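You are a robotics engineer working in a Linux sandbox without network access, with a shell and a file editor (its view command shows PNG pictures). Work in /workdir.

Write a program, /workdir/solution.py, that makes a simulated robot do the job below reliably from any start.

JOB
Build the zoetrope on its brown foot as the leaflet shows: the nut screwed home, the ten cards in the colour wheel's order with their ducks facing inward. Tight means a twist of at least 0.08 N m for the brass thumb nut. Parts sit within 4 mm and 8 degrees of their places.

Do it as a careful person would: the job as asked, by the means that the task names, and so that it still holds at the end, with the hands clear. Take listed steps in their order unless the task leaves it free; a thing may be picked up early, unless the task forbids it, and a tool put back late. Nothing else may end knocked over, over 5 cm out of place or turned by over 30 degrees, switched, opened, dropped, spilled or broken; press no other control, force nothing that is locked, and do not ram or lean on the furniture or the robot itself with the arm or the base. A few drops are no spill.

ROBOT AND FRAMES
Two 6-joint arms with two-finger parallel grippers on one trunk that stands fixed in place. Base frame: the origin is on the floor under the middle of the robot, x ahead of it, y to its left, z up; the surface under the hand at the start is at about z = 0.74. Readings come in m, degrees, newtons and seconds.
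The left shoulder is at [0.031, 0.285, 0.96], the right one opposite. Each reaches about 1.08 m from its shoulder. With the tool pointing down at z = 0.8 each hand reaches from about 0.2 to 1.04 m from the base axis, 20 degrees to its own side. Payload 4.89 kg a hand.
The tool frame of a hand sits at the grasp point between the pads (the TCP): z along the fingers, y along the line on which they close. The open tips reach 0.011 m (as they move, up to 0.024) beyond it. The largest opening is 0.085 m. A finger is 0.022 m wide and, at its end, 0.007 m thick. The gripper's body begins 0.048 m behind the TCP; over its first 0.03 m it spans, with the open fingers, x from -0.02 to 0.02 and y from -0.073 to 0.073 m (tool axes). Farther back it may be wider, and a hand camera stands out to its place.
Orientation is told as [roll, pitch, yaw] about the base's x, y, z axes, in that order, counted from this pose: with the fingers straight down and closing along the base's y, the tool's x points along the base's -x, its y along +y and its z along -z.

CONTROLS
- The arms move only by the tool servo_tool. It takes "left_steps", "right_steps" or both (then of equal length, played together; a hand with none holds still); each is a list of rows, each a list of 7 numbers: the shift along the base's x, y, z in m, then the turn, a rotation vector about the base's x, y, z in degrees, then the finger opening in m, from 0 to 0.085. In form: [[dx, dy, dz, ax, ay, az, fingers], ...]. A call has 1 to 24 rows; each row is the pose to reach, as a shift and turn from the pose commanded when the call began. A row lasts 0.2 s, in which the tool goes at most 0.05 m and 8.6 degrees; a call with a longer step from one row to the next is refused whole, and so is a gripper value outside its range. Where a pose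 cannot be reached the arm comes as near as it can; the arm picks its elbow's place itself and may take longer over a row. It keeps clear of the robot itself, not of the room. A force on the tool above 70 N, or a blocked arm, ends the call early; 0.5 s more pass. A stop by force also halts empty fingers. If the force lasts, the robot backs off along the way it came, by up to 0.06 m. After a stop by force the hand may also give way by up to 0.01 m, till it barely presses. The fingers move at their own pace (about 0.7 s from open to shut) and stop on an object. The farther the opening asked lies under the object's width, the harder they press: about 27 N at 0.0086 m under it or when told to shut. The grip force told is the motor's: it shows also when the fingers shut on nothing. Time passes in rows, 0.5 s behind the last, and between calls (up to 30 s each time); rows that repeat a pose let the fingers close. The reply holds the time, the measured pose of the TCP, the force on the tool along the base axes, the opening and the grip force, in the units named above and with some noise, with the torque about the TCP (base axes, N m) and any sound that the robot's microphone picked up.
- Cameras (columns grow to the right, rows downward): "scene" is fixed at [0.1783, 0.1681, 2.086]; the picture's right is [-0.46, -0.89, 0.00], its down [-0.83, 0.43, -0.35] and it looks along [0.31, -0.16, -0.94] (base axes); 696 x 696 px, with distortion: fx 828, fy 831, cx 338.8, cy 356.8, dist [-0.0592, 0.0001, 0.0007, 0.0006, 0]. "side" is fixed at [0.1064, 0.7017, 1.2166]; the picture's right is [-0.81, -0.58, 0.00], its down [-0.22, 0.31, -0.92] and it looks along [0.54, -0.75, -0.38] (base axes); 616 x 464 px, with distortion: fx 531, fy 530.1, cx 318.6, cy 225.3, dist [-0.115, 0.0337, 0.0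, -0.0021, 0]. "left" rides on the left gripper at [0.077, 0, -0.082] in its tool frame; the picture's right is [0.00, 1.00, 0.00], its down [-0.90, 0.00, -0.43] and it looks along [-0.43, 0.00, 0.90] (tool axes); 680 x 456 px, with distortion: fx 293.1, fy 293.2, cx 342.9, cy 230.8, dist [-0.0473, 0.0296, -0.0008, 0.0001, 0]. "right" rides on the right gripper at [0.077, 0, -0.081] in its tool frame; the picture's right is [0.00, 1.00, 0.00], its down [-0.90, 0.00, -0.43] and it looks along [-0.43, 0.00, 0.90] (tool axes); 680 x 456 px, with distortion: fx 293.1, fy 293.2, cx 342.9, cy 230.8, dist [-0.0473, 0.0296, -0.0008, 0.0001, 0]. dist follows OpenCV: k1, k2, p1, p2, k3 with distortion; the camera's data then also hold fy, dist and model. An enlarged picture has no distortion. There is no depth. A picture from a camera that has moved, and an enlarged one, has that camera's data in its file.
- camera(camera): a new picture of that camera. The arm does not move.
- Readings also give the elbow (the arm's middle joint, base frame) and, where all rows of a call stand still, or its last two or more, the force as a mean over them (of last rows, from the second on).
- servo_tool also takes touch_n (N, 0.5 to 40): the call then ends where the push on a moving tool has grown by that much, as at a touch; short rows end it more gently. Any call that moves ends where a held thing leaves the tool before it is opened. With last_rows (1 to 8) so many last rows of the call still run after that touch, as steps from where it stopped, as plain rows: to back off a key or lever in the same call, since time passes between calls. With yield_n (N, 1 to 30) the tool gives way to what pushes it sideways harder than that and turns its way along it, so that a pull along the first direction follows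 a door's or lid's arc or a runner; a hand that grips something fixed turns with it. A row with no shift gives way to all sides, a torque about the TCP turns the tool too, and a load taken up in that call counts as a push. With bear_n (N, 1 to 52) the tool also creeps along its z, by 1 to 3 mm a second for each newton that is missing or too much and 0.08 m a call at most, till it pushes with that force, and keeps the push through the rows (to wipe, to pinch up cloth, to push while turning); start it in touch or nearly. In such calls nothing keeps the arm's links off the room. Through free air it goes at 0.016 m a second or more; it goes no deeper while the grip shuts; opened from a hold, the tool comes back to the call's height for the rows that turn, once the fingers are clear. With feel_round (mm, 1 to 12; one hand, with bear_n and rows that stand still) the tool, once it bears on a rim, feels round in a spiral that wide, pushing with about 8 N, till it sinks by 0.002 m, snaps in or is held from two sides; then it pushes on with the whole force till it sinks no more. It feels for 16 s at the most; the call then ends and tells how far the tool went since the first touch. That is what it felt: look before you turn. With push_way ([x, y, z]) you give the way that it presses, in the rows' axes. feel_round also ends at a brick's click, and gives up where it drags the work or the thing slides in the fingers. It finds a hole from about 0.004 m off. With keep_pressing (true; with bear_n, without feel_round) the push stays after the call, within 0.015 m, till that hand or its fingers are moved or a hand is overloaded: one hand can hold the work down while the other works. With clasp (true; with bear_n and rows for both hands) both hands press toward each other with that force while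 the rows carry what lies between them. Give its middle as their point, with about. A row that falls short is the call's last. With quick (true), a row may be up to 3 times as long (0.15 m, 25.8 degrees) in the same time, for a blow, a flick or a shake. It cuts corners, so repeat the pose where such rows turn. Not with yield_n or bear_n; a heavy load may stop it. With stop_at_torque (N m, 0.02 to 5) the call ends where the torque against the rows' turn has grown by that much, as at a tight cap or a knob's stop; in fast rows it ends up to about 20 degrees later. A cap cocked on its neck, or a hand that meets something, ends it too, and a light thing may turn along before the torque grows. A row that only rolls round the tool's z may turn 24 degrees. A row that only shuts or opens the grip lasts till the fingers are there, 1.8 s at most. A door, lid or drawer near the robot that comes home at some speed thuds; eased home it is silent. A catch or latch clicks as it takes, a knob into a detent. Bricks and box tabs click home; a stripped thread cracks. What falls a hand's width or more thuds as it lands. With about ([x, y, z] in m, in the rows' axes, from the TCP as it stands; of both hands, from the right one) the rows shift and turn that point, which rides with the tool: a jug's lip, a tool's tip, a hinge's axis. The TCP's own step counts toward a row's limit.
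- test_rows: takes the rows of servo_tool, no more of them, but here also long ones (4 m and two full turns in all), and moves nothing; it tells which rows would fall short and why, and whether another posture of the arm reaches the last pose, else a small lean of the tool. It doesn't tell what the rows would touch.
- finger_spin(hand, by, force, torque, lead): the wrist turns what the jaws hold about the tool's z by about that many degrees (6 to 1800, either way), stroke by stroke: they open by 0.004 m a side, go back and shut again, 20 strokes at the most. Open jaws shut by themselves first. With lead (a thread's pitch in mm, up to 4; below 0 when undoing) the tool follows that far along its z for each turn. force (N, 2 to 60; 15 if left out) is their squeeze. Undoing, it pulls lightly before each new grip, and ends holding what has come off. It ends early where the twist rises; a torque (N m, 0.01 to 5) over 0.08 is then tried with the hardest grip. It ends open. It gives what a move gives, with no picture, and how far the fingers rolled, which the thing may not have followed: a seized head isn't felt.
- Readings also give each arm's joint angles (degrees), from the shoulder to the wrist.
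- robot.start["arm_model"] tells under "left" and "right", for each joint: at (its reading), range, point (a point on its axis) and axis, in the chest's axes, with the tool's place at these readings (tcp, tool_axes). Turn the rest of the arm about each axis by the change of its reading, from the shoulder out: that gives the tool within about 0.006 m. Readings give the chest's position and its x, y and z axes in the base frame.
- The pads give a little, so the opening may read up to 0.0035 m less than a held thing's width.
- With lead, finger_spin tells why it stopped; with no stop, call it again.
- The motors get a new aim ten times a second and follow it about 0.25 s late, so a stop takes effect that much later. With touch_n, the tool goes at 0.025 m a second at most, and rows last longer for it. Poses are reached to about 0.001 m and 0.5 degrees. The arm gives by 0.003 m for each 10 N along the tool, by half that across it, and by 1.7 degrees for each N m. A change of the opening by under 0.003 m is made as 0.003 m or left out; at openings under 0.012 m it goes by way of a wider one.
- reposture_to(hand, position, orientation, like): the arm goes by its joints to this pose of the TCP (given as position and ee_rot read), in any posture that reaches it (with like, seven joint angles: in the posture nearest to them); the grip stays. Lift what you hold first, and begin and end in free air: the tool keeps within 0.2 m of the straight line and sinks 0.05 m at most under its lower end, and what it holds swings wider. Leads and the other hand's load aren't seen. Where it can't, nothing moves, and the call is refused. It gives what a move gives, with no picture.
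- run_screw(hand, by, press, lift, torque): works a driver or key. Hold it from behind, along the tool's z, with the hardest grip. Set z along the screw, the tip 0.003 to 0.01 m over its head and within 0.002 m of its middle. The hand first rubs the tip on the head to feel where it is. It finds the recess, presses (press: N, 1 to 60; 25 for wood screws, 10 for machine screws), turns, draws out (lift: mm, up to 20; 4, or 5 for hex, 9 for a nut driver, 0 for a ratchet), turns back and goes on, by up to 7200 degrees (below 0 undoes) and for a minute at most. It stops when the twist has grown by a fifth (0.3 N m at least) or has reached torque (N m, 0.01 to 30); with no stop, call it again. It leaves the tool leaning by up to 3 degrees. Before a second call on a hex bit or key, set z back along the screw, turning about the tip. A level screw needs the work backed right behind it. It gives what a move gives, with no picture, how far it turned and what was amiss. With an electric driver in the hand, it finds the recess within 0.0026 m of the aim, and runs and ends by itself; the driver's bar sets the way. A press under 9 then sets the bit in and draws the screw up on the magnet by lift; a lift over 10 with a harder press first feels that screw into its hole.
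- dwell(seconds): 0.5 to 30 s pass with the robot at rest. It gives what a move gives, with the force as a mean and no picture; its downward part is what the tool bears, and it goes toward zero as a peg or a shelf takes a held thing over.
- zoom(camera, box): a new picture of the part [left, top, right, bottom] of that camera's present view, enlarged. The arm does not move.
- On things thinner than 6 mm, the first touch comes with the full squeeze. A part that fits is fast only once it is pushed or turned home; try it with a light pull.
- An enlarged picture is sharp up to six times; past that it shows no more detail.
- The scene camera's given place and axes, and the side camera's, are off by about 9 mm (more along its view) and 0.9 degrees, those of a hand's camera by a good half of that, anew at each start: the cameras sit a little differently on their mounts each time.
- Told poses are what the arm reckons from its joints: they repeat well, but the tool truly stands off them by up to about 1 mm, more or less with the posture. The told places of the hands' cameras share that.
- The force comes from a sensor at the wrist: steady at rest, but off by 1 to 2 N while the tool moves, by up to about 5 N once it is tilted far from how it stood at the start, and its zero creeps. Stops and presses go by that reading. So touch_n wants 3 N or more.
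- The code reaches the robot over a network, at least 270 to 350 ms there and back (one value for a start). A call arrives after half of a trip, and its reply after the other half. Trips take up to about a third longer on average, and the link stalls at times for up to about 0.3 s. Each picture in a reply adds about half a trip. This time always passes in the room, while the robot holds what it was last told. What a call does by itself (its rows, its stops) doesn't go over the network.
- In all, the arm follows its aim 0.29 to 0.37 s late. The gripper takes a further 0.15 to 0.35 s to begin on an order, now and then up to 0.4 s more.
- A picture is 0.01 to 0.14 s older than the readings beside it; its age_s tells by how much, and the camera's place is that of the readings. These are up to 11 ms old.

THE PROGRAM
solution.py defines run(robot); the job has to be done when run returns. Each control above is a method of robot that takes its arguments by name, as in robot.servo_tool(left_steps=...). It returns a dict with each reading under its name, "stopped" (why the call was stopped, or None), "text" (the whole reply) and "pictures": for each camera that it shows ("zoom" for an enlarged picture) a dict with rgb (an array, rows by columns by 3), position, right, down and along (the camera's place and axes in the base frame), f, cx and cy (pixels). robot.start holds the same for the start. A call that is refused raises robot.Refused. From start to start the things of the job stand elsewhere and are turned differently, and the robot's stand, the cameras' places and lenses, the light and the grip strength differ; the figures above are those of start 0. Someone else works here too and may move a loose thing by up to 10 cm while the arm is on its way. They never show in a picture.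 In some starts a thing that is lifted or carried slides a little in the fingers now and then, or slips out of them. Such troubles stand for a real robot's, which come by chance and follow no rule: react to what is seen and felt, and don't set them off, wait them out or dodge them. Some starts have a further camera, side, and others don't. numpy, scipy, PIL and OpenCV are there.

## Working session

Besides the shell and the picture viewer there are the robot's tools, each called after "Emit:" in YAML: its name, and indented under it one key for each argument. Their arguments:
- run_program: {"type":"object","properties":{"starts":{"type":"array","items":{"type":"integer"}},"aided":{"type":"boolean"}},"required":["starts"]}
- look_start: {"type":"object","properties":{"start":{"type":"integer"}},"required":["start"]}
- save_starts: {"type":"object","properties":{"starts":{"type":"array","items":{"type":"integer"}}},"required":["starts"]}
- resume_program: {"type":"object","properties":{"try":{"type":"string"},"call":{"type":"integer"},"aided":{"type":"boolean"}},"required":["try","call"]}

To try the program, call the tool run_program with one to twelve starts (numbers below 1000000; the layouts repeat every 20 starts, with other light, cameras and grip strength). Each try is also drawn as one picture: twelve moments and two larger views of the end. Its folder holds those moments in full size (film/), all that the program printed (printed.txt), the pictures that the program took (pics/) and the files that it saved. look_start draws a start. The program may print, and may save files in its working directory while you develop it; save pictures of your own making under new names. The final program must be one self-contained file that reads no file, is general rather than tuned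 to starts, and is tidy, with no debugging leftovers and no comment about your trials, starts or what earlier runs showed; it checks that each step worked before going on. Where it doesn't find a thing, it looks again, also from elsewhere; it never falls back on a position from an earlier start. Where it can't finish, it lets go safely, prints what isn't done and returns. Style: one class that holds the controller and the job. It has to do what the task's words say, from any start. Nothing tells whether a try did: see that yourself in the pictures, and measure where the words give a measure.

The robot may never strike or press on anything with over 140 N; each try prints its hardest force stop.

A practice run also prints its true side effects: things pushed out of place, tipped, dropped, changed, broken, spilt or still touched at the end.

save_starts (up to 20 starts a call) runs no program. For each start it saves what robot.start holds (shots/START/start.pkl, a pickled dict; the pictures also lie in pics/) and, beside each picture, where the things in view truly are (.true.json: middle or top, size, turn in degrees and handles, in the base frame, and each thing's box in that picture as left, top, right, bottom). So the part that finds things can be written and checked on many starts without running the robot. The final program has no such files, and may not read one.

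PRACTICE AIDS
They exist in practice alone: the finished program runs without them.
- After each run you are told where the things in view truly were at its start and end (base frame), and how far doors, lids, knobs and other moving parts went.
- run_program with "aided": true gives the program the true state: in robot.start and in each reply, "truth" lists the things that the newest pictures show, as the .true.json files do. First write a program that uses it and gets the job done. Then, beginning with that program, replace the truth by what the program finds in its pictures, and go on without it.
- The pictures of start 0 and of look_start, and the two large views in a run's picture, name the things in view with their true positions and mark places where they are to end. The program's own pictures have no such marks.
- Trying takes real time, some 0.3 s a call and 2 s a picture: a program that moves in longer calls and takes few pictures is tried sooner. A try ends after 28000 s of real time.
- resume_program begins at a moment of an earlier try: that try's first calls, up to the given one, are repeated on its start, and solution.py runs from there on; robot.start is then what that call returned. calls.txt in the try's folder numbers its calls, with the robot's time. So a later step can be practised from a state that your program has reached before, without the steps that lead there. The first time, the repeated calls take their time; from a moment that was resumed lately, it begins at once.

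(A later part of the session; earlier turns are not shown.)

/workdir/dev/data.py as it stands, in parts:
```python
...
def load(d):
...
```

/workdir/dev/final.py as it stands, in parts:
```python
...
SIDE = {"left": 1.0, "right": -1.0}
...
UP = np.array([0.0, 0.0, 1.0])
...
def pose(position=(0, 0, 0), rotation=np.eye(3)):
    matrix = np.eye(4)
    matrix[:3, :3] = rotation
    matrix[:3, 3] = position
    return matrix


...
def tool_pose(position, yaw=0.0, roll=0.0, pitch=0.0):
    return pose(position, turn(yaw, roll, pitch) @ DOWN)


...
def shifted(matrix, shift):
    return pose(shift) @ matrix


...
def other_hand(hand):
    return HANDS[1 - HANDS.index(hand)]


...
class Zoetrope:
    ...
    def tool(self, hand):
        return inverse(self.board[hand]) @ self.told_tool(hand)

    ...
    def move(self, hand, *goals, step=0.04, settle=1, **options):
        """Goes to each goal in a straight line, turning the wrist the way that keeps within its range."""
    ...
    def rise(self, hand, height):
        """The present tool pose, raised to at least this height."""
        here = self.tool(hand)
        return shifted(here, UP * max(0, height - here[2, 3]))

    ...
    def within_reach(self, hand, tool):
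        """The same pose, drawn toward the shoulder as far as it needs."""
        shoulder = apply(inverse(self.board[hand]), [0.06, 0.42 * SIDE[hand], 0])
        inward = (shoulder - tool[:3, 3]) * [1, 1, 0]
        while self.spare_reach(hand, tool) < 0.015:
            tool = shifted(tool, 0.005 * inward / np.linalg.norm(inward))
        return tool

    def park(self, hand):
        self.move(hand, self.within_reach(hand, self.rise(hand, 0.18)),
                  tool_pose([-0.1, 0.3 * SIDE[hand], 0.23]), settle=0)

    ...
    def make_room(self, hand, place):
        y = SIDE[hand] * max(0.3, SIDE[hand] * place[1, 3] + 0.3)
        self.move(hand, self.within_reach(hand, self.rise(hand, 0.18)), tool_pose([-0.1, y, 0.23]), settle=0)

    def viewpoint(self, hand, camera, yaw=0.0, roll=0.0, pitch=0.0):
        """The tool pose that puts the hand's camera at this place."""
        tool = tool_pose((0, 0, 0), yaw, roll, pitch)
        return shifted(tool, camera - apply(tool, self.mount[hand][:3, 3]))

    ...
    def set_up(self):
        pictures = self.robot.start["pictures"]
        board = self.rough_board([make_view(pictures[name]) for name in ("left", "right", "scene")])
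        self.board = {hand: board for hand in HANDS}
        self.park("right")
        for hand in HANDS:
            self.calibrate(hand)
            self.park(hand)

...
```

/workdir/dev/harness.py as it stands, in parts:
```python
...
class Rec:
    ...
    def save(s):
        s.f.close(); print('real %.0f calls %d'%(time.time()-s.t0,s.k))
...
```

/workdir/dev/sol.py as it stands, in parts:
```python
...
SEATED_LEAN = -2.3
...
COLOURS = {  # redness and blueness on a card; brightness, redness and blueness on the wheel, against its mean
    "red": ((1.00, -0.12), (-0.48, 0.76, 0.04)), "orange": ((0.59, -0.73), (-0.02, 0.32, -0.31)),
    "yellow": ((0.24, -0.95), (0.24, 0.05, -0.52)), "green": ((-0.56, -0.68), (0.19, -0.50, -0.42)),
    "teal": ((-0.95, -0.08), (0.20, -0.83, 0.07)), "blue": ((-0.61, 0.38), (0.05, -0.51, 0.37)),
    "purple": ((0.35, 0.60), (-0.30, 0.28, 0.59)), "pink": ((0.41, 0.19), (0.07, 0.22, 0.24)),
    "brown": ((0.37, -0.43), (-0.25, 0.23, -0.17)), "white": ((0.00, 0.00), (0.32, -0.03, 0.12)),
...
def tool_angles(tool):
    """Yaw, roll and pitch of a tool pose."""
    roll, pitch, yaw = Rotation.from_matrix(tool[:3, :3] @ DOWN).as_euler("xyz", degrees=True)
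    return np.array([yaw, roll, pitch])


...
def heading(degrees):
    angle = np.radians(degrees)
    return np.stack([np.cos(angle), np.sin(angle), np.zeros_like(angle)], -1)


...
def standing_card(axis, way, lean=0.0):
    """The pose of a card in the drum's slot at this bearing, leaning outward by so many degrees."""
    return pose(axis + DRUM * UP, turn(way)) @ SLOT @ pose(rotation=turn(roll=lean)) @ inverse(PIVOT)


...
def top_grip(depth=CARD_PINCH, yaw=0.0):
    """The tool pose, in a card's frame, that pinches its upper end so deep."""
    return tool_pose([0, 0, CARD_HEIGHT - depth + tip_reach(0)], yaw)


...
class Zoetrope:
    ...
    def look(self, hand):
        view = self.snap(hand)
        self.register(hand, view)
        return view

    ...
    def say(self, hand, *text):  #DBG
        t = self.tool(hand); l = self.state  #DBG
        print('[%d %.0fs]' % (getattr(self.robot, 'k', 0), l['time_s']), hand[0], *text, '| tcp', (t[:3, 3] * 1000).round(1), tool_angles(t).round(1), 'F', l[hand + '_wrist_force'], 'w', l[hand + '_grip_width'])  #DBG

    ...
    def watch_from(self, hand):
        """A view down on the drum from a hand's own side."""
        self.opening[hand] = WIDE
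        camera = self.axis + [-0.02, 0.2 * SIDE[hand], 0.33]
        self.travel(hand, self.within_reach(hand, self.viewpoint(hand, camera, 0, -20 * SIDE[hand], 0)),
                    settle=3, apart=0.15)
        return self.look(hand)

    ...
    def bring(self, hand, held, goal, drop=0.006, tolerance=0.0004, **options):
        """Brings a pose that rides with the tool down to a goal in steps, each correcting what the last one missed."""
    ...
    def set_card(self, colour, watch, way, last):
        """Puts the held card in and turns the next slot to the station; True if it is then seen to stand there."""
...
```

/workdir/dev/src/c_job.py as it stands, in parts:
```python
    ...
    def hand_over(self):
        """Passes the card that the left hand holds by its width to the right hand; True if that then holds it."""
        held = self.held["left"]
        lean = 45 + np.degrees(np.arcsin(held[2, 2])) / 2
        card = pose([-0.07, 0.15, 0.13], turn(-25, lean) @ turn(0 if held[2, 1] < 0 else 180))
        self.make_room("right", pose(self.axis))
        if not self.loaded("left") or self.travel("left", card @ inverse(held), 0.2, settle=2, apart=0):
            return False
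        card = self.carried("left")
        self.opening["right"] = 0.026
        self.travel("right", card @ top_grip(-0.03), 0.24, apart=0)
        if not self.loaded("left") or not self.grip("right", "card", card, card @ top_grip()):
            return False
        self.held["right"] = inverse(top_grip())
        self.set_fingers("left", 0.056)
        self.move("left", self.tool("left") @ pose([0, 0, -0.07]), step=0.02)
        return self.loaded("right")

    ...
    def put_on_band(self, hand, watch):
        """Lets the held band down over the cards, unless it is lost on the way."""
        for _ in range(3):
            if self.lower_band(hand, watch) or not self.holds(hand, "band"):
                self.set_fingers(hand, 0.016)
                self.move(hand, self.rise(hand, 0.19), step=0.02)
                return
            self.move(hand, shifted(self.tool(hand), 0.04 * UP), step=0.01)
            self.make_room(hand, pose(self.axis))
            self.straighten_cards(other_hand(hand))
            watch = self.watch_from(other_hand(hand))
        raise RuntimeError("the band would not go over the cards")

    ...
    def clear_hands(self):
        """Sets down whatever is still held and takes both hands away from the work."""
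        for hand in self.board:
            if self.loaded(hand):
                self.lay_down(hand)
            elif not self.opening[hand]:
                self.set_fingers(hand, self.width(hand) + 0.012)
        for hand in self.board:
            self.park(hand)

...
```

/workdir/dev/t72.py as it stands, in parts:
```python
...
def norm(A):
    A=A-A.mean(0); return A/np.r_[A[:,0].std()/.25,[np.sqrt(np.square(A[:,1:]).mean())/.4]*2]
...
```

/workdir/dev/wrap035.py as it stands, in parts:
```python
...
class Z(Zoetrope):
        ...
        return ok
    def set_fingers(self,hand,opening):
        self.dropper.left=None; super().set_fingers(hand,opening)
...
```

```bash
cd /workdir/dev && grep -n "make_room\|self.park" src/*.py && python3 - <<'PY'
p='src/b_robot.py'
s=open(p).read()
old=s[s.index("    def park(self, hand):"):s.index("    def viewpoint(")]
new='''    def park(self, hand, *places):
        """Takes a hand off to its own side, clear of the other hand and of these poses."""
        y = 0.3 + max(0, *(SIDE[hand] * place[1, 3] for place in (self.tool(other_hand(hand)), *places)))
        self.move(hand, self.within_reach(hand, self.rise(hand, 0.18)),
                  tool_pose([-0.1, y * SIDE[hand], 0.23]), settle=0)

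    def travel(self, hand, goal, height=0.16, apart=0.26, **options):
        """Goes up to a clear height, over to the goal and down to it, with the other arm out of the way."""
        gap = (goal - self.tool(other_hand(hand)))[:2, 3]
        if np.linalg.norm(gap) < apart or SIDE[hand] * gap[1] < 0:
            self.park(other_hand(hand), goal)
        over = shifted(goal, UP * max(0, height - goal[2, 3]))
        return self.move(hand, self.within_reach(hand, self.rise(hand, height)),
                         self.within_reach(hand, over), goal, **options)

'''
s=s.replace(old,new)
open(p,'w').write(s)
p='src/c_job.py'
s=open(p).read()
s=s.replace('self.make_room("right", pose(self.axis))','self.park("right")').replace('self.make_room(hand, pose(self.axis))','self.park(hand)')
open(p,'w').write(s)
PY
grep -n "make_room\|self.park" src/*.py; ./final.sh; python3 /tmp/unused.py; awk 'length>120' final.py; cat src/a_head.py
```

```text
src/b_robot.py:268:            self.make_room(other_hand(hand), goal)
src/b_robot.py:273:    def make_room(self, hand, place):
src/b_robot.py:397:        self.park("right")
src/b_robot.py:400:            self.park(hand)
src/c_job.py:687:        self.make_room("right", pose(self.axis))
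src/c_job.py:753:            self.make_room(hand, pose(self.axis))
src/c_job.py:833:            self.park(hand)
src/b_robot.py:271:            self.park(other_hand(hand), goal)
src/b_robot.py:396:        self.park("right")
src/b_robot.py:399:            self.park(hand)
src/c_job.py:687:        self.park("right")
src/c_job.py:753:            self.park(hand)
src/c_job.py:833:            self.park(hand)
2062 lines
unused top {'run'}
unused methods {'__init__'}
undefined self attrs set()
unused locals finder {'_scale'}
"""Builds the zoetrope: bead, disc, washer, nut, ten cards and band, in the leaflet's order.

All places are in the board's frame: origin at the middle of the mat's top, x toward the
leaflet, y toward the colour wheel. The mat's printed grid gives each hand camera's pose in
that frame, and every part is measured where it lies and again in the hand.
"""
from functools import partial
from itertools import product, takewhile
from types import SimpleNamespace

import cv2
import numpy as np
from scipy.ndimage import uniform_filter
from scipy.optimize import least_squares, linear_sum_assignment
from scipy.spatial import cKDTree
from scipy.spatial.transform import Rotation

HANDS = ("left", "right")
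SIDE = {"left": 1.0, "right": -1.0}
DOWN = np.diag([-1.0, 1.0, -1.0])
UP = np.array([0.0, 0.0, 1.0])
FACING = np.array([0.0, 1.0, 0.0])  # where a card's duck looks, in the card's own frame
WIDE = 0.085
STEEPEST = 133.0  # the tool's axis is never nearer to upward than this

# The kit, in metres.
BOARD_THICKNESS = 0.016
MAT = np.array([0.164, 0.399])
CELL = np.array([0.049697, 0.049875])
MAT_COLOUR = np.array([121.0, 156.0, 196.0])  # every picture is balanced so that the mat has this colour
FOOT_PLACE, FOOT_RADIUS, FOOT_TOP = np.array([-0.06, 0.0, 0.0]), 0.055, 0.026
SHOULDER, THREAD_START, TIP, TIP_RADIUS = 0.088, 0.095, 0.101, 0.0021
NUT_BOSS, NUT_TORQUE, STROKE = 0.0075, 0.12, 276.0
PARTS = {  # heights: of its wall's edges, of the fingertips on it, and of its underside when mounted
    "bead": SimpleNamespace(radius=0.011, height=0.014, hole=0.0043, wall=(0.0, 0.014), pinch=0.005, seat=0.026),
    "disc": SimpleNamespace(radius=0.014, height=0.040, hole=0.0043, wall=(0.005, 0.04), pinch=0.017, seat=0.040),
    "washer": SimpleNamespace(radius=0.013, height=0.008, hole=0.0043, wall=(0.0, 0.008), pinch=0.002, seat=0.080),
    "nut": SimpleNamespace(radius=0.0128, height=0.014, hole=0.0033, wall=(0.0046, 0.0134), pinch=0.004, seat=0.089),
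}
RINGS = ("bead", "washer", "nut")
CARD_HOLDS = ("card", "width", "length")  # by its faces, or edge to edge
DISC_RADIUS, RIM, SLOT_RADIUS, SLOT_FLOOR = 0.079, 0.015, 0.066, 0.005
BAND_OUTER, BAND_INNER, BAND_HEIGHT, BAND_PINCH = 0.0746, 0.0721, 0.024, 0.009
CARD_WIDTH, CARD_THICKNESS, CARD_HEIGHT, CARD_PINCH = 0.036, 0.0024, 0.072, 0.026
DRUM = PARTS["disc"].seat
BAND_SEAT, CARD_TOPS = DRUM + RIM, DRUM + SLOT_FLOOR + CARD_HEIGHT
STATION = -90.0  # the bearing from the spindle at which the cards are put in
SEATED_LEAN = -2.3
RACK_CORNERS, RACK_TOP, RACK_FLOOR = np.array([[-0.116, -0.351], [0.064, -0.118]]), 0.016, 0.004
RACK_ROWS = {-0.1: (-0.175, -0.235, -0.295), -0.025: (-0.145, -0.205, -0.265, -0.325), 0.05: (-0.175, -0.235, -0.295)}
PEGS = ((0.08, 0.035), (0.08, 0.105))
WHEEL = np.array([-0.0785, 0.3385, 0.0])
COLOURS = {  # redness and blueness on a card; brightness, redness and blueness on the wheel, against its mean
    "red": ((1.00, -0.12), (-0.48, 0.76, 0.04)), "orange": ((0.59, -0.73), (-0.02, 0.32, -0.31)),
    "yellow": ((0.24, -0.95), (0.24, 0.05, -0.52)), "green": ((-0.56, -0.68), (0.19, -0.50, -0.42)),
    "teal": ((-0.95, -0.08), (0.20, -0.83, 0.07)), "blue": ((-0.61, 0.38), (0.05, -0.51, 0.37)),
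    "purple": ((0.35, 0.60), (-0.30, 0.28, 0.59)), "pink": ((0.41, 0.19), (0.07, 0.22, 0.24)),
    "brown": ((0.37, -0.43), (-0.25, 0.23, -0.17)), "white": ((0.00, 0.00), (0.32, -0.03, 0.12)),
}


# ---------------------------------------------------------------- geometry

def pose(position=(0, 0, 0), rotation=np.eye(3)):
    matrix = np.eye(4)
    matrix[:3, :3] = rotation
    matrix[:3, 3] = position
    return matrix


def turn(yaw=0.0, roll=0.0, pitch=0.0):
    return Rotation.from_euler("xyz", [roll, pitch, yaw], degrees=True).as_matrix()


def tool_pose(position, yaw=0.0, roll=0.0, pitch=0.0):
    return pose(position, turn(yaw, roll, pitch) @ DOWN)


def tool_angles(tool):
    """Yaw, roll and pitch of a tool pose."""
    roll, pitch, yaw = Rotation.from_matrix(tool[:3, :3] @ DOWN).as_euler("xyz", degrees=True)
    return np.array([yaw, roll, pitch])


def motion(six):
    """The pose for a shift and a rotation vector."""
    return pose(six[:3], Rotation.from_rotvec(six[3:6]).as_matrix())


def six_of(matrix):
    return np.r_[matrix[:3, 3], Rotation.from_matrix(matrix[:3, :3]).as_rotvec()]


def shifted(matrix, shift):
    return pose(shift) @ matrix


def apply(matrix, points):
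    return np.asarray(points) @ matrix[:3, :3].T + matrix[:3, 3]


def inverse(matrix):
    return pose(-matrix[:3, :3].T @ matrix[:3, 3], matrix[:3, :3].T)


def heading(degrees):
    angle = np.radians(degrees)
    return np.stack([np.cos(angle), np.sin(angle), np.zeros_like(angle)], -1)


def bearing(vector):
    return np.degrees(np.arctan2(vector[1], vector[0]))


def wrap(degrees, period=360.0):
    return (degrees + period / 2) % period - period / 2


def tilt_of(matrix):
    return np.degrees(np.arccos(np.clip(matrix[2, 2], -1, 1)))


def nearest(points, place, count):
    return points[np.argsort(np.linalg.norm(points - place, axis=1))[:count]]


def segment(start, end, step):
    """An outline, as rows of point and tangent, along a straight line."""
    start, end = np.asarray(start, float), np.asarray(end, float)
    length = np.linalg.norm(end - start)
    count = max(2, int(round(length / step)))
    points = start + (np.arange(count)[:, None] + 0.5) / count * (end - start)
    return np.hstack([points, np.tile((end - start) / length, (count, 1))])


def circle(radius, height, count=72):
    angles = np.linspace(0, 360, count, endpoint=False)
    return np.hstack([radius * heading(angles) + height * UP, heading(angles + 90)])


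def grid_outline():
    """The mat's printed lines, without their crossings."""
    xs, ys = np.arange(-3, 4) * CELL[0] - 0.00025, (np.arange(16) - 7.5) * CELL[1] - 0.00025
    lines = [segment((x, a + 0.004, 0), (x, b - 0.004, 0), 0.006) for x in xs for a, b in zip(ys, ys[1:])]
    lines += [segment((a + 0.004, y, 0), (b - 0.004, y, 0), 0.006) for y in ys for a, b in zip(xs, xs[1:])]
    return np.vstack(lines)


# ---------------------------------------------------------------- pictures

def make_view(picture):
    """A picture with its camera's pose as the robot tells it."""
    u, _, v = np.linalg.svd(np.array([picture["right"], picture["down"], picture["along"]]).T)
    told = pose(picture["position"], u @ v)
    return SimpleNamespace(rgb=np.array(picture["rgb"], np.float32), told=told, pose=told, f=picture["f"],
                           centre=np.array([picture["cx"], picture["cy"]]) - 0.5, hidden=None)


def project(view, points):
    local = (np.asarray(points) - view.pose[:3, 3]) @ view.pose[:3, :3]
    return local[..., :2] / np.maximum(local[..., 2:], 1e-4) * view.f + view.centre


def sample(image, pixels, outside=np.nan):
    flat = np.clip(pixels, -9, 9999).astype(np.float32).reshape(-1, pixels.shape[-2], 2)
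    values = cv2.remap(image, flat, None, cv2.INTER_LINEAR, borderValue=[outside] * 4)
    return values.reshape(pixels.shape[:-1] + image.shape[2:])


def in_sight(view, pixels):
    """Whether these pixels lie in the picture and clear of the camera's own gripper."""
    hidden = view.hidden if view.hidden is not None else np.zeros(view.rgb.shape[:2], np.float32)
    return sample(hidden, pixels, 1.0) < 0.01


def plane_points(middle, half, step):
    """A level raster of points round a middle."""
    xs, ys = (np.arange(-round(h / step), round(h / step) + 1) * step for h in half)
    return np.stack([*np.meshgrid(xs, ys, indexing="ij"), np.zeros((len(xs), len(ys)))], -1) + middle


def blueness(rgb):
    return (rgb[..., 2] - rgb[..., 0]) / (rgb[..., 2] + rgb[..., 0] + 20)


def find_lines(profile, offsets, scale):
    """Where a thin bright line on blue crosses each profile, and whether one does."""
    flank = np.maximum(3.0, 0.0016 * scale)[:, None]
    left, middle, right = profile(offsets - flank), profile(offsets), profile(offsets + flank)
    on_mat = (blueness(left) > 0.07) & (blueness(right) > 0.07) & (np.abs(left - right).max(-1) < 25)
    strength = np.nan_to_num(np.where(on_mat, middle[..., 0] - np.maximum(left[..., 0], right[..., 0]), 0))
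    found = offsets[np.arange(len(offsets)), strength.argmax(1)]
    for _ in range(2):
        near = found[:, None] + np.linspace(-1, 1, 15) * flank
        red = np.nan_to_num(profile(near)[..., 0])
        red -= np.maximum(red[:, :1], red[:, -1:])
        red = np.clip(red - 0.15 * red.max(1, keepdims=True), 0, None) + 1e-6
        found = (red * near).sum(1) / red.sum(1)
    return found, strength.max(1) > 10


def match_outline(view, outline, placement, reach, finder):
    """Pairs outline points with image features that lie within reach, across the outline."""
    points = apply(placement, outline[:, :3])
    pixels = project(view, points)
    seen = in_sight(view, pixels[None])[0]
    outline, points, pixels = outline[seen], points[seen], pixels[seen]
    if not len(points):
        return None
    along = project(view, points + 1e-4 * outline[:, 3:6] @ placement[:3, :3].T) - pixels
    along /= np.linalg.norm(along, axis=1, keepdims=True) + 1e-12
    across = along[:, ::-1] * [-1, 1]
    scale = view.f / ((points - view.pose[:3, 3]) @ view.pose[:3, 2])

    def profile(offsets):
        line = pixels[:, None] + offsets[..., None] * across[:, None]
        return sum(sample(view.rgb, line + k * along[:, None]) for k in (-1.5, 0, 1.5)) / 3

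    span = np.maximum(reach * scale, 2.0)
    found, good = finder(profile, span[:, None] * np.linspace(-1, 1, 41), scale)
    return SimpleNamespace(view=view, points=outline[good, :3], across=across[good], scale=scale[good],
                           pixels=(pixels + found[:, None] * across)[good], looked=len(points))


def fit_outline(views, outline, guess, slack, reaches, finder, start=None):
    """Refines a thing's pose so that its outline meets the pictures.

    slack holds the expected errors of the guess along and about its own axes (m, degrees).
    Returns the pose, how many points agree with it, and their share of those in sight.
    """
    slack = np.r_[slack[:3], np.radians(slack[3:])]
    change = np.zeros(6) if start is None else six_of(inverse(guess) @ start) / slack
    for reach in reaches:
        placement = guess @ motion(change * slack)
        matches = [match_outline(view, outline(view, placement) if callable(outline) else outline,
                                 placement, reach, finder) for view in views]
        matches = [m for m in matches if m is not None]
        if sum(len(m.points) for m in matches) < 12:
            return guess, 0, 0.0
        noise = np.concatenate([np.maximum(0.3, 0.15 * reach * m.scale) for m in matches])

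        def misses(trial):
            there = guess @ motion(trial * slack)
            return np.concatenate([((project(m.view, apply(there, m.points)) - m.pixels) * m.across).sum(1)
                                   for m in matches]) / noise

        for _ in range(6):
            error = misses(change)
            slopes = np.stack([(misses(change + 1e-3 * axis) - error) / 1e-3 for axis in np.eye(6)], 1)
            weighted = slopes.T * (0.25 / (1 + error ** 2) ** 1.5)
            change = change - np.linalg.solve(weighted @ slopes + np.eye(6), weighted @ error + change)
    agree = int((np.abs(misses(change)) < 2).sum())
    return guess @ motion(change * slack), agree, agree / sum(m.looked for m in matches)


def best_of(fits):
    return max(fits, key=lambda fit: fit[2])
```

```bash
cd /workdir/dev && cp sol.py sol036.py && python3 - <<'PY'
s=open('wrap035.py').read().replace('sol035','sol036')
s=s.replace('''    def set_fingers(self,hand,opening):''','''    def set_card(self,colour,watch,way,last):
        ok=super().set_card(colour,watch,way,last)
        if ok and colour==self.knock:
            self.knock=None; h='right'; w=int(self.rng.choice([-18,18]))
            tool=min([standing_card(self.axis,w,SEATED_LEAN)@top_grip(0.016,y) for y in (0,180)],key=lambda t:abs(tool_angles(t)[0]))
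            self.opening[h]=0.024; self.travel(h,tool@pose([0,0,-0.03]),0.17,settle=2); self.look(h)
            self.bring(h,np.eye(4),tool,0.008,0.0006,touch_n=4); self.set_fingers(h,0.0)
            t=shifted(self.tool(h),0.02*UP); self.move(h,t,step=0.004)
            out=self.rng.uniform(0.025,0.05); self.move(h,shifted(t,out*heading(w)),step=0.01); self.set_fingers(h,0.02)
            self.say(h,'KNOCKED OUT',w,out); self.move(h,self.rise(h,0.2)); self.watch_from('left')
        return ok
    def set_fingers(self,hand,opening):''')
s=s.replace("[:4]]","[:2]]; z.knock=str(z.rng.choice(list(COLOURS)[3:9])); z.drops={str(z.rng.choice(['bead','washer','nut','disc','band'])):1}; print(z.cards,z.knock,z.drops)")
open('wrap036.py','w').write(s)
PY
cp wrap036.py /workdir/solution.py; python3 -c "import ast;ast.parse(open('wrap036.py').read())"
```

```text
(no output)
```

Emit:
run_program:
  starts: [4177,4203,4214,4225,4231,4256]
  aided: true

```text
start 4177: the program ran to its end; ended at 1595 s after 755 calls; force stops 0; side effects: none; picture: runs/036_start4177/film.png
truly, at the start (base frame, m): bearing bead middle [0.755, -0.01, 0.763], turned -90.0 degrees; drum disc middle [0.66, 0.18, 0.776], turned -90.0 degrees; picture card middle [0.78, -0.19, 0.796], turned -90.0 degrees; picture card middle [0.63, -0.31, 0.796], turned -90.0 degrees; picture card middle [0.78, -0.31, 0.796], turned -90.0 degrees; picture card middle [0.63, -0.19, 0.796], turned -90.0 degrees; picture card middle [0.705, -0.28, 0.796], turned -90.0 degrees; picture card middle [0.705, -0.16, 0.796], turned -90.0 degrees; picture card middle [0.78, -0.25, 0.796], turned -90.0 degrees; picture card middle [0.63, -0.25, 0.796], turned -90.0 degrees; picture card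 middle [0.705, -0.22, 0.796], turned -90.0 degrees; picture card middle [0.705, -0.34, 0.796], turned -90.0 degrees; drum band middle [0.81, 0.285, 0.768], turned -90.0 degrees; thick washer middle [0.862, -0.102, 0.76], turned 136.0 degrees; brass thumb nut middle [0.882, -0.161, 0.763], turned -160.0 degrees; zoetrope foot middle [0.67, -0.015, 0.807], turned -90.0 degrees
truly, at the end (base frame, m): bearing bead middle [0.671, -0.015, 0.789], turned 98.0 degrees; drum disc middle [0.671, -0.015, 0.816], turned -144.0 degrees; picture card middle [0.632, -0.069, 0.836], turned 145.0 degrees; picture card middle [0.608, -0.036, 0.836], turned 108.0 degrees; picture card middle [0.607, 0.005, 0.836], turned 72.0 degrees; picture card middle [0.631, 0.038, 0.836], turned 36.0 degrees; picture card middle [0.67, 0.051, 0.836], turned 0.0 degrees; picture card middle [0.709, 0.039, 0.836], turned -36.0 degrees; picture card middle [0.733, 0.006, 0.836], turned -72.0 degrees; picture card middle [0.733, -0.035, 0.836], turned -108.0 degrees; picture card middle [0.708, -0.066, 0.836], turned -144.0 degrees; picture card middle [0.671, -0.079, 0.836], turned -180.0 degrees; drum band middle [0.67, -0.016, 0.823], turned -110.0 degrees; thick washer middle [0.67, -0.015, 0.84], turned 86.0 degrees; brass thumb nut middle [0.671, -0.015, 0.852], turned -142.0 degrees; orange t-shirt middle [0.744, 0.557, 0.778], its own corners (two of the hem, then the upper outer ends) [[0.7, 0.572, 0.745], [0.755, 0.575, 0.745], [0.843, 0.576, 0.745], [0.699, 0.506, 0.745]], the middle of its top edge [0.773, 0.555, 0.801], 19% lying open
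ok ['white']

start 4203: the program ran to its end; ended at 1495 s after 700 calls; force stops 0; side effects: none; picture: runs/036_start4203/film.png
truly, at the start (base frame, m): bearing bead middle [0.911, 0.109, 0.763], turned -45.0 degrees; drum disc middle [0.71, 0.18, 0.776], turned -90.0 degrees; picture card middle [0.83, -0.19, 0.796], turned -90.0 degrees; picture card middle [0.68, -0.31, 0.796], turned -90.0 degrees; picture card middle [0.83, -0.31, 0.796], turned -90.0 degrees; picture card middle [0.68, -0.19, 0.796], turned -90.0 degrees; picture card middle [0.755, -0.28, 0.796], turned -90.0 degrees; picture card middle [0.755, -0.16, 0.796], turned -90.0 degrees; picture card middle [0.83, -0.25, 0.796], turned -90.0 degrees; picture card middle [0.68, -0.25, 0.796], turned -90.0 degrees; picture card middle [0.755, -0.22, 0.796], turned -90.0 degrees; picture card middle [0.755, -0.34, 0.796], turned -90.0 degrees; drum band middle [0.958, 0.313, 0.766], turned -32.0 degrees; thick washer middle [0.881, -0.217, 0.76], turned 27.0 degrees; brass thumb nut middle [0.841, 0.06, 0.763], turned 72.0 degrees; zoetrope foot middle [0.72, -0.015, 0.807], turned -90.0 degrees
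truly, at the end (base frame, m): bearing bead middle [0.721, -0.015, 0.789], turned 80.0 degrees; drum disc middle [0.721, -0.015, 0.816], turned -36.0 degrees; picture card middle [0.784, -0.035, 0.836], turned -108.0 degrees; picture card middle [0.76, -0.068, 0.836], turned -144.0 degrees; picture card middle [0.801, 0.012, 0.79], turned -74.0 degrees; picture card middle [0.682, -0.069, 0.836], turned 145.0 degrees; picture card middle [0.658, -0.036, 0.836], turned 109.0 degrees; picture card middle [0.656, 0.006, 0.836], turned 72.0 degrees; picture card middle [0.682, 0.038, 0.836], turned 36.0 degrees; picture card middle [0.721, 0.051, 0.836], turned 0.0 degrees; picture card middle [0.759, 0.039, 0.836], turned -35.0 degrees; picture card middle [0.782, 0.006, 0.836], turned -72.0 degrees; drum band middle [0.958, 0.313, 0.766], turned -32.0 degrees; thick washer middle [0.721, -0.015, 0.84], turned 100.0 degrees; brass thumb nut middle [0.721, -0.015, 0.852], turned -5.0 degrees; orange t-shirt middle [0.794, 0.557, 0.778], its own corners (two of the hem, then the upper outer ends) [[0.75, 0.572, 0.745], [0.805, 0.575, 0.745], [0.893, 0.576, 0.745], [0.749, 0.505, 0.745]], the middle of its top edge [0.824, 0.555, 0.801], 19% lying open
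ok ['white']

start 4214: the program ran to its end; ended at 1775 s after 825 calls; force stops 0; side effects: none; picture: runs/036_start4214/film.png
truly, at the start (base frame, m): bearing bead middle [0.679, -0.046, 0.763], turned 43.0 degrees; drum disc middle [0.505, 0.194, 0.776], turned -122.0 degrees; picture card middle [0.68, -0.19, 0.796], turned -90.0 degrees; picture card middle [0.53, -0.31, 0.796], turned -90.0 degrees; picture card middle [0.68, -0.31, 0.796], turned -90.0 degrees; picture card middle [0.53, -0.19, 0.796], turned -90.0 degrees; picture card middle [0.605, -0.28, 0.796], turned -90.0 degrees; picture card middle [0.605, -0.16, 0.796], turned -90.0 degrees; picture card middle [0.68, -0.25, 0.796], turned -90.0 degrees; picture card middle [0.53, -0.25, 0.796], turned -90.0 degrees; picture card middle [0.605, -0.22, 0.796], turned -90.0 degrees; picture card middle [0.605, -0.34, 0.796], turned -90.0 degrees; drum band middle [0.765, 0.328, 0.766], turned -60.0 degrees; thick washer middle [0.663, 0.074, 0.76], turned 68.0 degrees; brass thumb nut middle [0.765, -0.227, 0.763], turned 83.0 degrees; zoetrope foot middle [0.57, -0.015, 0.807], turned -90.0 degrees
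truly, at the end (base frame, m): bearing bead middle [0.571, -0.014, 0.789], turned 84.0 degrees; drum disc middle [0.571, -0.014, 0.816], turned 180.0 degrees; picture card middle [0.533, -0.066, 0.836], turned 144.0 degrees; picture card middle [0.509, -0.034, 0.836], turned 108.0 degrees; picture card middle [0.508, 0.007, 0.836], turned 72.0 degrees; picture card middle [0.532, 0.04, 0.836], turned 36.0 degrees; picture card middle [0.571, 0.052, 0.836], turned 0.0 degrees; picture card middle [0.608, 0.037, 0.836], turned -36.0 degrees; picture card middle [0.634, 0.006, 0.836], turned -72.0 degrees; picture card middle [0.631, -0.034, 0.836], turned -108.0 degrees; picture card middle [0.609, -0.068, 0.836], turned -144.0 degrees; picture card middle [0.57, -0.078, 0.836], turned 180.0 degrees; drum band middle [0.571, -0.013, 0.823], turned -69.0 degrees; thick washer middle [0.57, -0.014, 0.84], turned -14.0 degrees; brass thumb nut middle [0.57, -0.014, 0.852], turned 113.0 degrees; orange t-shirt middle [0.644, 0.557, 0.778], its own corners (two of the hem, then the upper outer ends) [[0.6, 0.572, 0.745], [0.655, 0.575, 0.745], [0.743, 0.576, 0.745], [0.599, 0.505, 0.745]], the middle of its top edge [0.674, 0.555, 0.801], 19% lying open
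ok ['white']

start 4225: the program ran to its end; ended at 1562 s after 710 calls; force stops 0; side effects: none; picture: runs/036_start4225/film.png
truly, at the start (base frame, m): bearing bead middle [0.838, -0.018, 0.763], turned -64.0 degrees; drum disc middle [0.677, 0.066, 0.776], turned 99.0 degrees; picture card middle [0.83, -0.29, 0.796], turned -90.0 degrees; picture card middle [0.68, -0.41, 0.796], turned -90.0 degrees; picture card middle [0.83, -0.41, 0.796], turned -90.0 degrees; picture card middle [0.68, -0.29, 0.796], turned -90.0 degrees; picture card middle [0.755, -0.38, 0.796], turned -90.0 degrees; picture card middle [0.755, -0.26, 0.796], turned -90.0 degrees; picture card middle [0.83, -0.35, 0.796], turned -90.0 degrees; picture card middle [0.68, -0.35, 0.796], turned -90.0 degrees; picture card middle [0.755, -0.32, 0.796], turned -90.0 degrees; picture card middle [0.755, -0.44, 0.796], turned -90.0 degrees; drum band middle [0.928, 0.227, 0.765], turned 142.0 degrees; thick washer middle [0.923, 0.0, 0.76], turned -156.0 degrees; brass thumb nut middle [0.931, -0.084, 0.763], turned -41.0 degrees; zoetrope foot middle [0.72, -0.115, 0.807], turned -90.0 degrees
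truly, at the end (base frame, m): bearing bead middle [0.72, -0.115, 0.789], turned -97.0 degrees; drum disc middle [0.72, -0.115, 0.816], turned -35.0 degrees; picture card middle [0.657, -0.095, 0.836], turned 73.0 degrees; picture card middle [0.681, -0.061, 0.836], turned 37.0 degrees; picture card middle [0.72, -0.048, 0.836], turned 1.0 degrees; picture card middle [0.757, -0.062, 0.836], turned -35.0 degrees; picture card middle [0.783, -0.093, 0.836], turned -71.0 degrees; picture card middle [0.783, -0.134, 0.836], turned -107.0 degrees; picture card middle [0.76, -0.167, 0.836], turned -143.0 degrees; picture card middle [0.721, -0.179, 0.836], turned -179.0 degrees; picture card middle [0.682, -0.168, 0.836], turned 145.0 degrees; picture card middle [0.658, -0.136, 0.836], turned 109.0 degrees; drum band middle [0.72, -0.115, 0.823], turned 57.0 degrees; thick washer middle [0.72, -0.115, 0.84], turned 69.0 degrees; brass thumb nut middle [0.72, -0.115, 0.852], turned -31.0 degrees; orange t-shirt middle [0.794, 0.457, 0.778], its own corners (two of the hem, then the upper outer ends) [[0.75, 0.472, 0.745], [0.805, 0.475, 0.745], [0.893, 0.476, 0.745], [0.749, 0.405, 0.745]], the middle of its top edge [0.824, 0.455, 0.801], 19% lying open
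ok ['white']

start 4231: the program ran to its end; ended at 1853 s after 868 calls; force stops 0; side effects: none; picture: runs/036_start4231/film.png
truly, at the start (base frame, m): bearing bead middle [0.86, -0.144, 0.763], turned 127.0 degrees; drum disc middle [0.664, 0.172, 0.776], turned -175.0 degrees; picture card middle [0.83, -0.19, 0.796], turned -90.0 degrees; picture card middle [0.68, -0.31, 0.796], turned -90.0 degrees; picture card middle [0.83, -0.31, 0.796], turned -90.0 degrees; picture card middle [0.68, -0.19, 0.796], turned -90.0 degrees; picture card middle [0.755, -0.28, 0.796], turned -90.0 degrees; picture card middle [0.755, -0.16, 0.796], turned -90.0 degrees; picture card middle [0.83, -0.25, 0.796], turned -90.0 degrees; picture card middle [0.68, -0.25, 0.796], turned -90.0 degrees; picture card middle [0.755, -0.22, 0.796], turned -90.0 degrees; picture card middle [0.755, -0.34, 0.796], turned -90.0 degrees; drum band middle [0.928, 0.309, 0.768], turned 170.0 degrees; thick washer middle [0.836, 0.002, 0.76], turned -112.0 degrees; brass thumb nut middle [0.907, -0.224, 0.763], turned -112.0 degrees; zoetrope foot middle [0.72, -0.015, 0.807], turned -90.0 degrees
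truly, at the end (base frame, m): bearing bead middle [0.72, -0.014, 0.789], turned -89.0 degrees; drum disc middle [0.719, -0.014, 0.816], turned -36.0 degrees; picture card middle [0.758, 0.04, 0.836], turned -36.0 degrees; picture card middle [0.782, 0.006, 0.836], turned -72.0 degrees; picture card middle [0.782, -0.034, 0.836], turned -108.0 degrees; picture card middle [0.757, -0.066, 0.836], turned -144.0 degrees; picture card middle [0.719, -0.079, 0.836], turned 180.0 degrees; picture card middle [0.681, -0.066, 0.836], turned 144.0 degrees; picture card middle [0.656, -0.034, 0.836], turned 108.0 degrees; picture card middle [0.656, 0.007, 0.836], turned 72.0 degrees; picture card middle [0.681, 0.04, 0.836], turned 36.0 degrees; picture card middle [0.72, 0.052, 0.836], turned 0.0 degrees; drum band middle [0.719, -0.014, 0.823], turned 153.0 degrees; thick washer middle [0.72, -0.014, 0.84], turned 177.0 degrees; brass thumb nut middle [0.72, -0.014, 0.852], turned -85.0 degrees; orange t-shirt middle [0.794, 0.557, 0.778], its own corners (two of the hem, then the upper outer ends) [[0.75, 0.572, 0.745], [0.805, 0.575, 0.745], [0.893, 0.576, 0.745], [0.749, 0.506, 0.745]], the middle of its top edge [0.823, 0.555, 0.801], 19% lying open
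ok ['white']

start 4256: the program ran to its end; ended at 1914 s after 884 calls; force stops 0; side effects: none; picture: runs/036_start4256/film.png
truly, at the start (base frame, m): bearing bead middle [0.837, -0.064, 0.763], turned 9.0 degrees; drum disc middle [0.51, 0.131, 0.775], turned -62.0 degrees; picture card middle [0.73, -0.24, 0.796], turned -90.0 degrees; picture card middle [0.58, -0.36, 0.796], turned -90.0 degrees; picture card middle [0.73, -0.36, 0.796], turned -90.0 degrees; picture card middle [0.58, -0.24, 0.796], turned -90.0 degrees; picture card middle [0.655, -0.33, 0.796], turned -90.0 degrees; picture card middle [0.655, -0.21, 0.796], turned -90.0 degrees; picture card middle [0.73, -0.3, 0.796], turned -90.0 degrees; picture card middle [0.58, -0.3, 0.796], turned -90.0 degrees; picture card middle [0.655, -0.27, 0.796], turned -90.0 degrees; picture card middle [0.655, -0.39, 0.796], turned -90.0 degrees; drum band middle [0.787, 0.268, 0.768], turned 51.0 degrees; thick washer middle [0.744, -0.141, 0.76], turned 110.0 degrees; brass thumb nut middle [0.822, 0.058, 0.763], turned 46.0 degrees; zoetrope foot middle [0.62, -0.065, 0.807], turned -90.0 degrees
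truly, at the end (base frame, m): bearing bead middle [0.619, -0.066, 0.789], turned -35.0 degrees; drum disc middle [0.619, -0.065, 0.816], turned 71.0 degrees; picture card middle [0.659, -0.013, 0.836], turned -37.0 degrees; picture card middle [0.682, -0.046, 0.836], turned -73.0 degrees; picture card middle [0.681, -0.087, 0.836], turned -109.0 degrees; picture card middle [0.657, -0.119, 0.836], turned -145.0 degrees; picture card middle [0.618, -0.13, 0.836], turned 179.0 degrees; picture card middle [0.579, -0.118, 0.836], turned 143.0 degrees; picture card middle [0.556, -0.084, 0.836], turned 107.0 degrees; picture card middle [0.556, -0.044, 0.836], turned 71.0 degrees; picture card middle [0.581, -0.011, 0.836], turned 35.0 degrees; picture card middle [0.62, 0.001, 0.836], turned -1.0 degrees; drum band middle [0.62, -0.064, 0.823], turned -24.0 degrees; thick washer middle [0.619, -0.066, 0.84], turned -32.0 degrees; brass thumb nut middle [0.619, -0.066, 0.852], turned 35.0 degrees; orange t-shirt middle [0.694, 0.507, 0.778], its own corners (two of the hem, then the upper outer ends) [[0.65, 0.522, 0.745], [0.705, 0.525, 0.745], [0.793, 0.526, 0.745], [0.649, 0.456, 0.745]], the middle of its top edge [0.723, 0.505, 0.801], 19% lying open
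ok ['white']
```

```bash
cd /workdir; grep -n "KNOCKED" runs/036_start*/dbg.txt | cut -c1-150; tail -42 runs/036_start4203/dbg.txt | cut -c1-240; cd dev; python3 t73.py 036; python3 - <<'PY'
import pickle
res=pickle.load(open('/tmp/gaps.pkl','rb'))
for f,out in res:
    for k,h,b in out:
        if b[0]<0.08 and (b[1],b[2])!=(0,0): print(f[8:-8],k,h,round(b[0]*1000),b[1:])
PY
```

```text
runs/036_start4177/dbg.txt:102:[303 645s] r KNOCKED OUT -18 0.039878767799266523 | tcp [ 38.2 -32.1 144.6] [72.  -2.4 -0.3] F [-0.6, -0.5, -0.5] w 0.0
runs/036_start4203/dbg.txt:158:[469 1049s] r KNOCKED OUT 18 0.030690987762699386 | tcp [ 29.2  28.6 145.5] [-71.6   1.9  -0.1] F [-0.6, 0.4, 0.1] w 0.
runs/036_start4214/dbg.txt:141:[443 976s] r KNOCKED OUT -18 0.026705594217440214 | tcp [ 24.6 -27.1 144.8] [72.2 -2.4  0.1] F [-0.3, 0.2, -0.2] w 0.02
runs/036_start4225/dbg.txt:170:[517 1155s] r KNOCKED OUT -18 0.039323911524295464 | tcp [ 37.4 -32.6 144. ] [72.1 -2.2 -0.2] F [-0.8, 0.6, -1.3] w 0.0
runs/036_start4231/dbg.txt:189:[554 1224s] r KNOCKED OUT -18 0.04481695008542475 | tcp [ 42.  -32.8 146.3] [72.2 -2.6 -0. ] F [-0.7, 0.7, -1.1] w 0.02
runs/036_start4256/dbg.txt:193:[580 1289s] r KNOCKED OUT 18 0.026501234963706707 | tcp [ 24.3  28.  144.7] [-72.3   2.1   0.1] F [-0.5, 0.1, -1.0] w 0
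[520 1148s] r card [ 0.8  1.1 -0.6  0.  -0.4  0. ] share 0.79 | tcp [-59.1 -83.5 144. ] [ 0.1 -2.3  0. ] F [-0.1, 0.8, 0.3] w 0.0024
[523 1155s] r brought [-0.01  0.33  0.2 ] | tcp [-59.1 -63.7 128.8] [ 0.1 -2.3  0. ] F [-0.2, 1.0, 0.3] w 0.0024
[524 1158s] r in slot [ 0.2  0.  -1.3] | tcp [-58.9 -64.5 115.3] [ 0.1 -2.3  0. ] F [-0.6, 0.4, 0.2] w 0.0024
   seen pink [0.5498 0.1378] 0.11
[532 1174s] r gripped card | tcp [ -25.1 -204.6   74.2] [90.   0.1 -0.1] F [-1.0, 0.5, 0.5] w 0.0024
[536 1181s] r drum [-58.9  -0.2  40.2] yaw 0.1 tilt 0.1 | tcp [-59.2 -84.2 143.6] [ 0.1 -1.9  0. ] F [-0.7, 0.1, -0.2] w 0.0024
[537 1181s] r card [-0.4  1.  -0.6  0.  -0.   0. ] share 0.80 | tcp [-59.2 -84.2 143.6] [ 0.1 -1.9  0. ] F [-0.7, 0.1, -0.2] w 0.0024
[542 1192s] r brought [-0.25  0.32 -0.04] | tcp [-58.6 -64.1 128.1] [ 0.1 -1.9  0. ] F [-0.4, 0.3, -0.1] w 0.0024
[543 1195s] r in slot [ 0.3  0.6 -1.7] | tcp [-58.  -64.4 114.4] [ 0.1 -1.9  0. ] F [-0.6, -0.1, 0.1] w 0.0024
   seen brown [ 0.4362 -0.4691] 0.02
[551 1211s] r gripped card | tcp [ -25.2 -324.4   74.6] [90.1  0.2  0.1] F [-2.0, 0.4, -0.1] w 0.0024
[555 1218s] r drum [-59.3  -0.2  39.8] yaw 0.0 tilt 1.0 | tcp [-59.3 -83.5 144. ] [ 0.  -2.3 -0.5] F [-0.4, 0.2, 0.3] w 0.0024
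[556 1218s] r card [-0.3  1.  -0.8  0.  -0.3  0. ] share 0.76 | tcp [-59.3 -83.5 144. ] [ 0.  -2.3 -0.5] F [-0.4, 0.2, 0.3] w 0.0024
[561 1228s] r brought [-0.23 -0.45 -0.63] | tcp [-60.1 -64.5 127.6] [ 0.  -2.3 -0.5] F [-0.2, 0.4, 0.0] w 0.0024
[562 1232s] r in slot [-0.   0.1 -1.5] | tcp [-59.6 -64.5 114.7] [ 0.  -2.3 -0.5] F [0.0, 0.4, 0.6] w 0.0024
   seen white [ 0.0609 -0.0907] 0.11
   drum scores [1.38 1.3  1.32 1.38 0.32 1.34 1.38 1.07 1.35 1.27]
[574 1251s] r brought [-0.45  0.3   0.18] | tcp [-60.9 -62.5 125.6] [-1.3 -2.1 -0.3] F [-0.2, 0.5, 0.0] w 0.0243
[575 1253s] r pinched 269 | tcp [-60.3 -63.  125.6] [-1.3 -2.3 -0.2] F [-0.7, 0.2, 0.1] w 0.0024
   slot misses [1.19 5.   5.24]
[577 1257s] r standing {'red': (233, 3.5), 'orange': (197, 0.0), 'green': (125, -0.5), 'teal': (89, -0.5), 'blue': (53, 3.5), 'purple': (17, 0.0), 'pink': (341, 0.0), 'brown': (305, 0.0), 'white': (269, -3.0)} | tcp [-60.8 -60.9 164. ] [-1.
[582 1266s] r brought [-0.04  0.07 -0.53] | tcp [-119.5  -18.2  124.9] [-73.1  -2.1   0.2] F [-0.2, 0.6, 0.4] w 0.024
[583 1268s] r pinched 197 | tcp [-119.7  -18.2  125. ] [-73.   -2.2   0.2] F [-0.8, 0.2, 0.7] w 0.0024
[584 1270s] r STOP stopped in row 4 (right hand): the force on the tool changed by as much as was asked; the commanded pose now l | tcp [-120.   -18.3  123.8] [-73.1  -2.1   0.2] F [-0.5, 0.3, 1.1] w 0.0024
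   drum scores [1.34 1.32 1.39 1.29 1.25 1.39 0.53 1.17 1.38 1.31]
   slot misses [1.58 5.   5.35]
[591 1286s] r standing {'red': (323, -0.5), 'orange': (287, 0.0), 'green': (215, 0.0), 'teal': (179, 0.0), 'blue': (143, 3.5), 'purple': (107, 0.0), 'pink': (71, 0.0), 'brown': (35, -0.5), 'white': (359, -1.0)} | tcp [ -5.7 -26.3 205.1] [-1
[596 1297s] r brought [-0.44 -0.2   0.41] | tcp [-41.3 -60.2 125.8] [17.2 -2.3 -0.2] F [-0.3, 0.3, 0.4] w 0.024
[597 1299s] r pinched 287 | tcp [-41.2 -60.3 125.4] [17.2 -2.4 -0.2] F [-0.5, 0.0, 0.2] w 0.0024
[598 1300s] r STOP stopped in row 4 (right hand): the force on the tool changed by as much as was asked; the commanded pose now l | tcp [-41.7 -60.4 123.4] [17.2 -2.4 -0.2] F [-0.7, -0.3, 1.1] w 0.0024
   drum scores [1.   1.37 1.34 1.38 1.18 1.33 1.38 0.57 1.37 1.38]
   slot misses [1.71 4.92 5.52]
[605 1313s] r standing {'red': (343, -0.5), 'orange': (307, 0.0), 'green': (235, 0.0), 'teal': (199, -0.5), 'blue': (163, 3.5), 'purple': (127, 0.0), 'pink': (91, 0.0), 'brown': (55, 0.0), 'white': (19, -1.0)} | tcp [-33.1  54.3 205.2] [74.
   card search yellow [-53.9 -25.3 104.4] share 0.30
   card search yellow [-77.8 -16.5 101.6] share 0.31
   card search yellow [-43.3  20.   97.3] share 0.31
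   card search yellow [-77.   11.2  94.5] share 0.27
   card search yellow [-79.  -14.9 103.7] share 0.33
   card search yellow [-47.6  15.7  96.3] share 0.32
Stopped: the yellow card fell and was not found
Not done: yellow card, band
real 1947 calls 698
036_start4177 [(397, 'r', -12, 0, 0), (531, 'r', -12, 0, 0), (398, 'r', -12, 0, 0), (532, 'l', -12, 0, 0), (630, 'r', -12, 0, 0), (530, 'r', -12, 0, 0)]
036_start4203 [(434, 'r', 3, 0, 0), (433, 'r', 3, 0, 0), (311, 'r', 3, 0, 0), (310, 'r', 3, 0, 0), (435, 'l', 4, 0, 0), (312, 'l', 4, 0, 0)]
036_start4214 [(313, 'r', -12, 0, 0), (314, 'r', -12, 0, 0), (315, 'l', -11, 0, 0), (642, 'r', -5, 0, 0), (641, 'r', -4, 0, 0), (643, 'l', -4, 0, 0)]
036_start4225 [(626, 'r', -13, 0, 0), (627, 'l', -12, 0, 0), (625, 'r', -12, 0, 0), (628, 'l', 1, 0, 0), (444, 'r', 3, 0, 0), (445, 'l', 3, 0, 0)]
036_start4231 [(498, 'r', 3, 0, 0), (316, 'r', 3, 0, 0), (317, 'l', 3, 0, 0), (499, 'l', 3, 0, 0), (735, 'r', 3, 0, 0), (736, 'l', 3, 0, 0)]
036_start4256 [(814, 'r', -12, 0, 0), (815, 'l', -11, 0, 0), (813, 'r', -11, 0, 0), (816, 'l', 2, 0, 0), (542, 'r', 5, 0, 0), (544, 'l', 5, 0, 0)]
```

```bash
cd /workdir && ls runs/036_start4203/film; ls runs/036_start4203/pics | tail -30
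```

```text
00_0s.png
01_49s.png
02_100s.png
03_163s.png
04_231s.png
05_363s.png
06_502s.png
07_740s.png
08_881s.png
09_1085s.png
10_1270s.png
11_1495s.png
738_zoom.json
738_zoom.png
740_zoom.json
740_zoom.png
741_zoom.json
741_zoom.png
743_zoom.json
743_zoom.png
744_zoom.json
744_zoom.png
746_zoom.json
746_zoom.png
747_zoom.json
747_zoom.png
749_zoom.json
749_zoom.png
750_zoom.json
750_zoom.png
752_zoom.json
752_zoom.png
753_zoom.json
753_zoom.png
755_zoom.json
755_zoom.png
756_zoom.json
756_zoom.png
758_zoom.json
758_zoom.png
759_zoom.json
759_zoom.png
```

```bash
cd /workdir/runs/036_start4203 && python3 - <<'PY'
from PIL import Image
import glob
fs=sorted(glob.glob('pics/*_zoom.png'),key=lambda f:int(f.split('/')[1].split('_')[0]))
sel=fs[-60:-50][1::2]+[fs[-61]]
ims=[Image.open(f).convert('RGB').resize((600,402)) for f in sel]
W=Image.new('RGB',(1800,804))
for i,im in enumerate(ims): W.paste(im,(600*(i%3),402*(i//3)))
W.save('/tmp/m.jpg',quality=85); print(sel)
PY
```

```text
['pics/669_zoom.png', 'pics/672_zoom.png', 'pics/675_zoom.png', 'pics/678_zoom.png', 'pics/682_zoom.png', 'pics/666_zoom.png']
```

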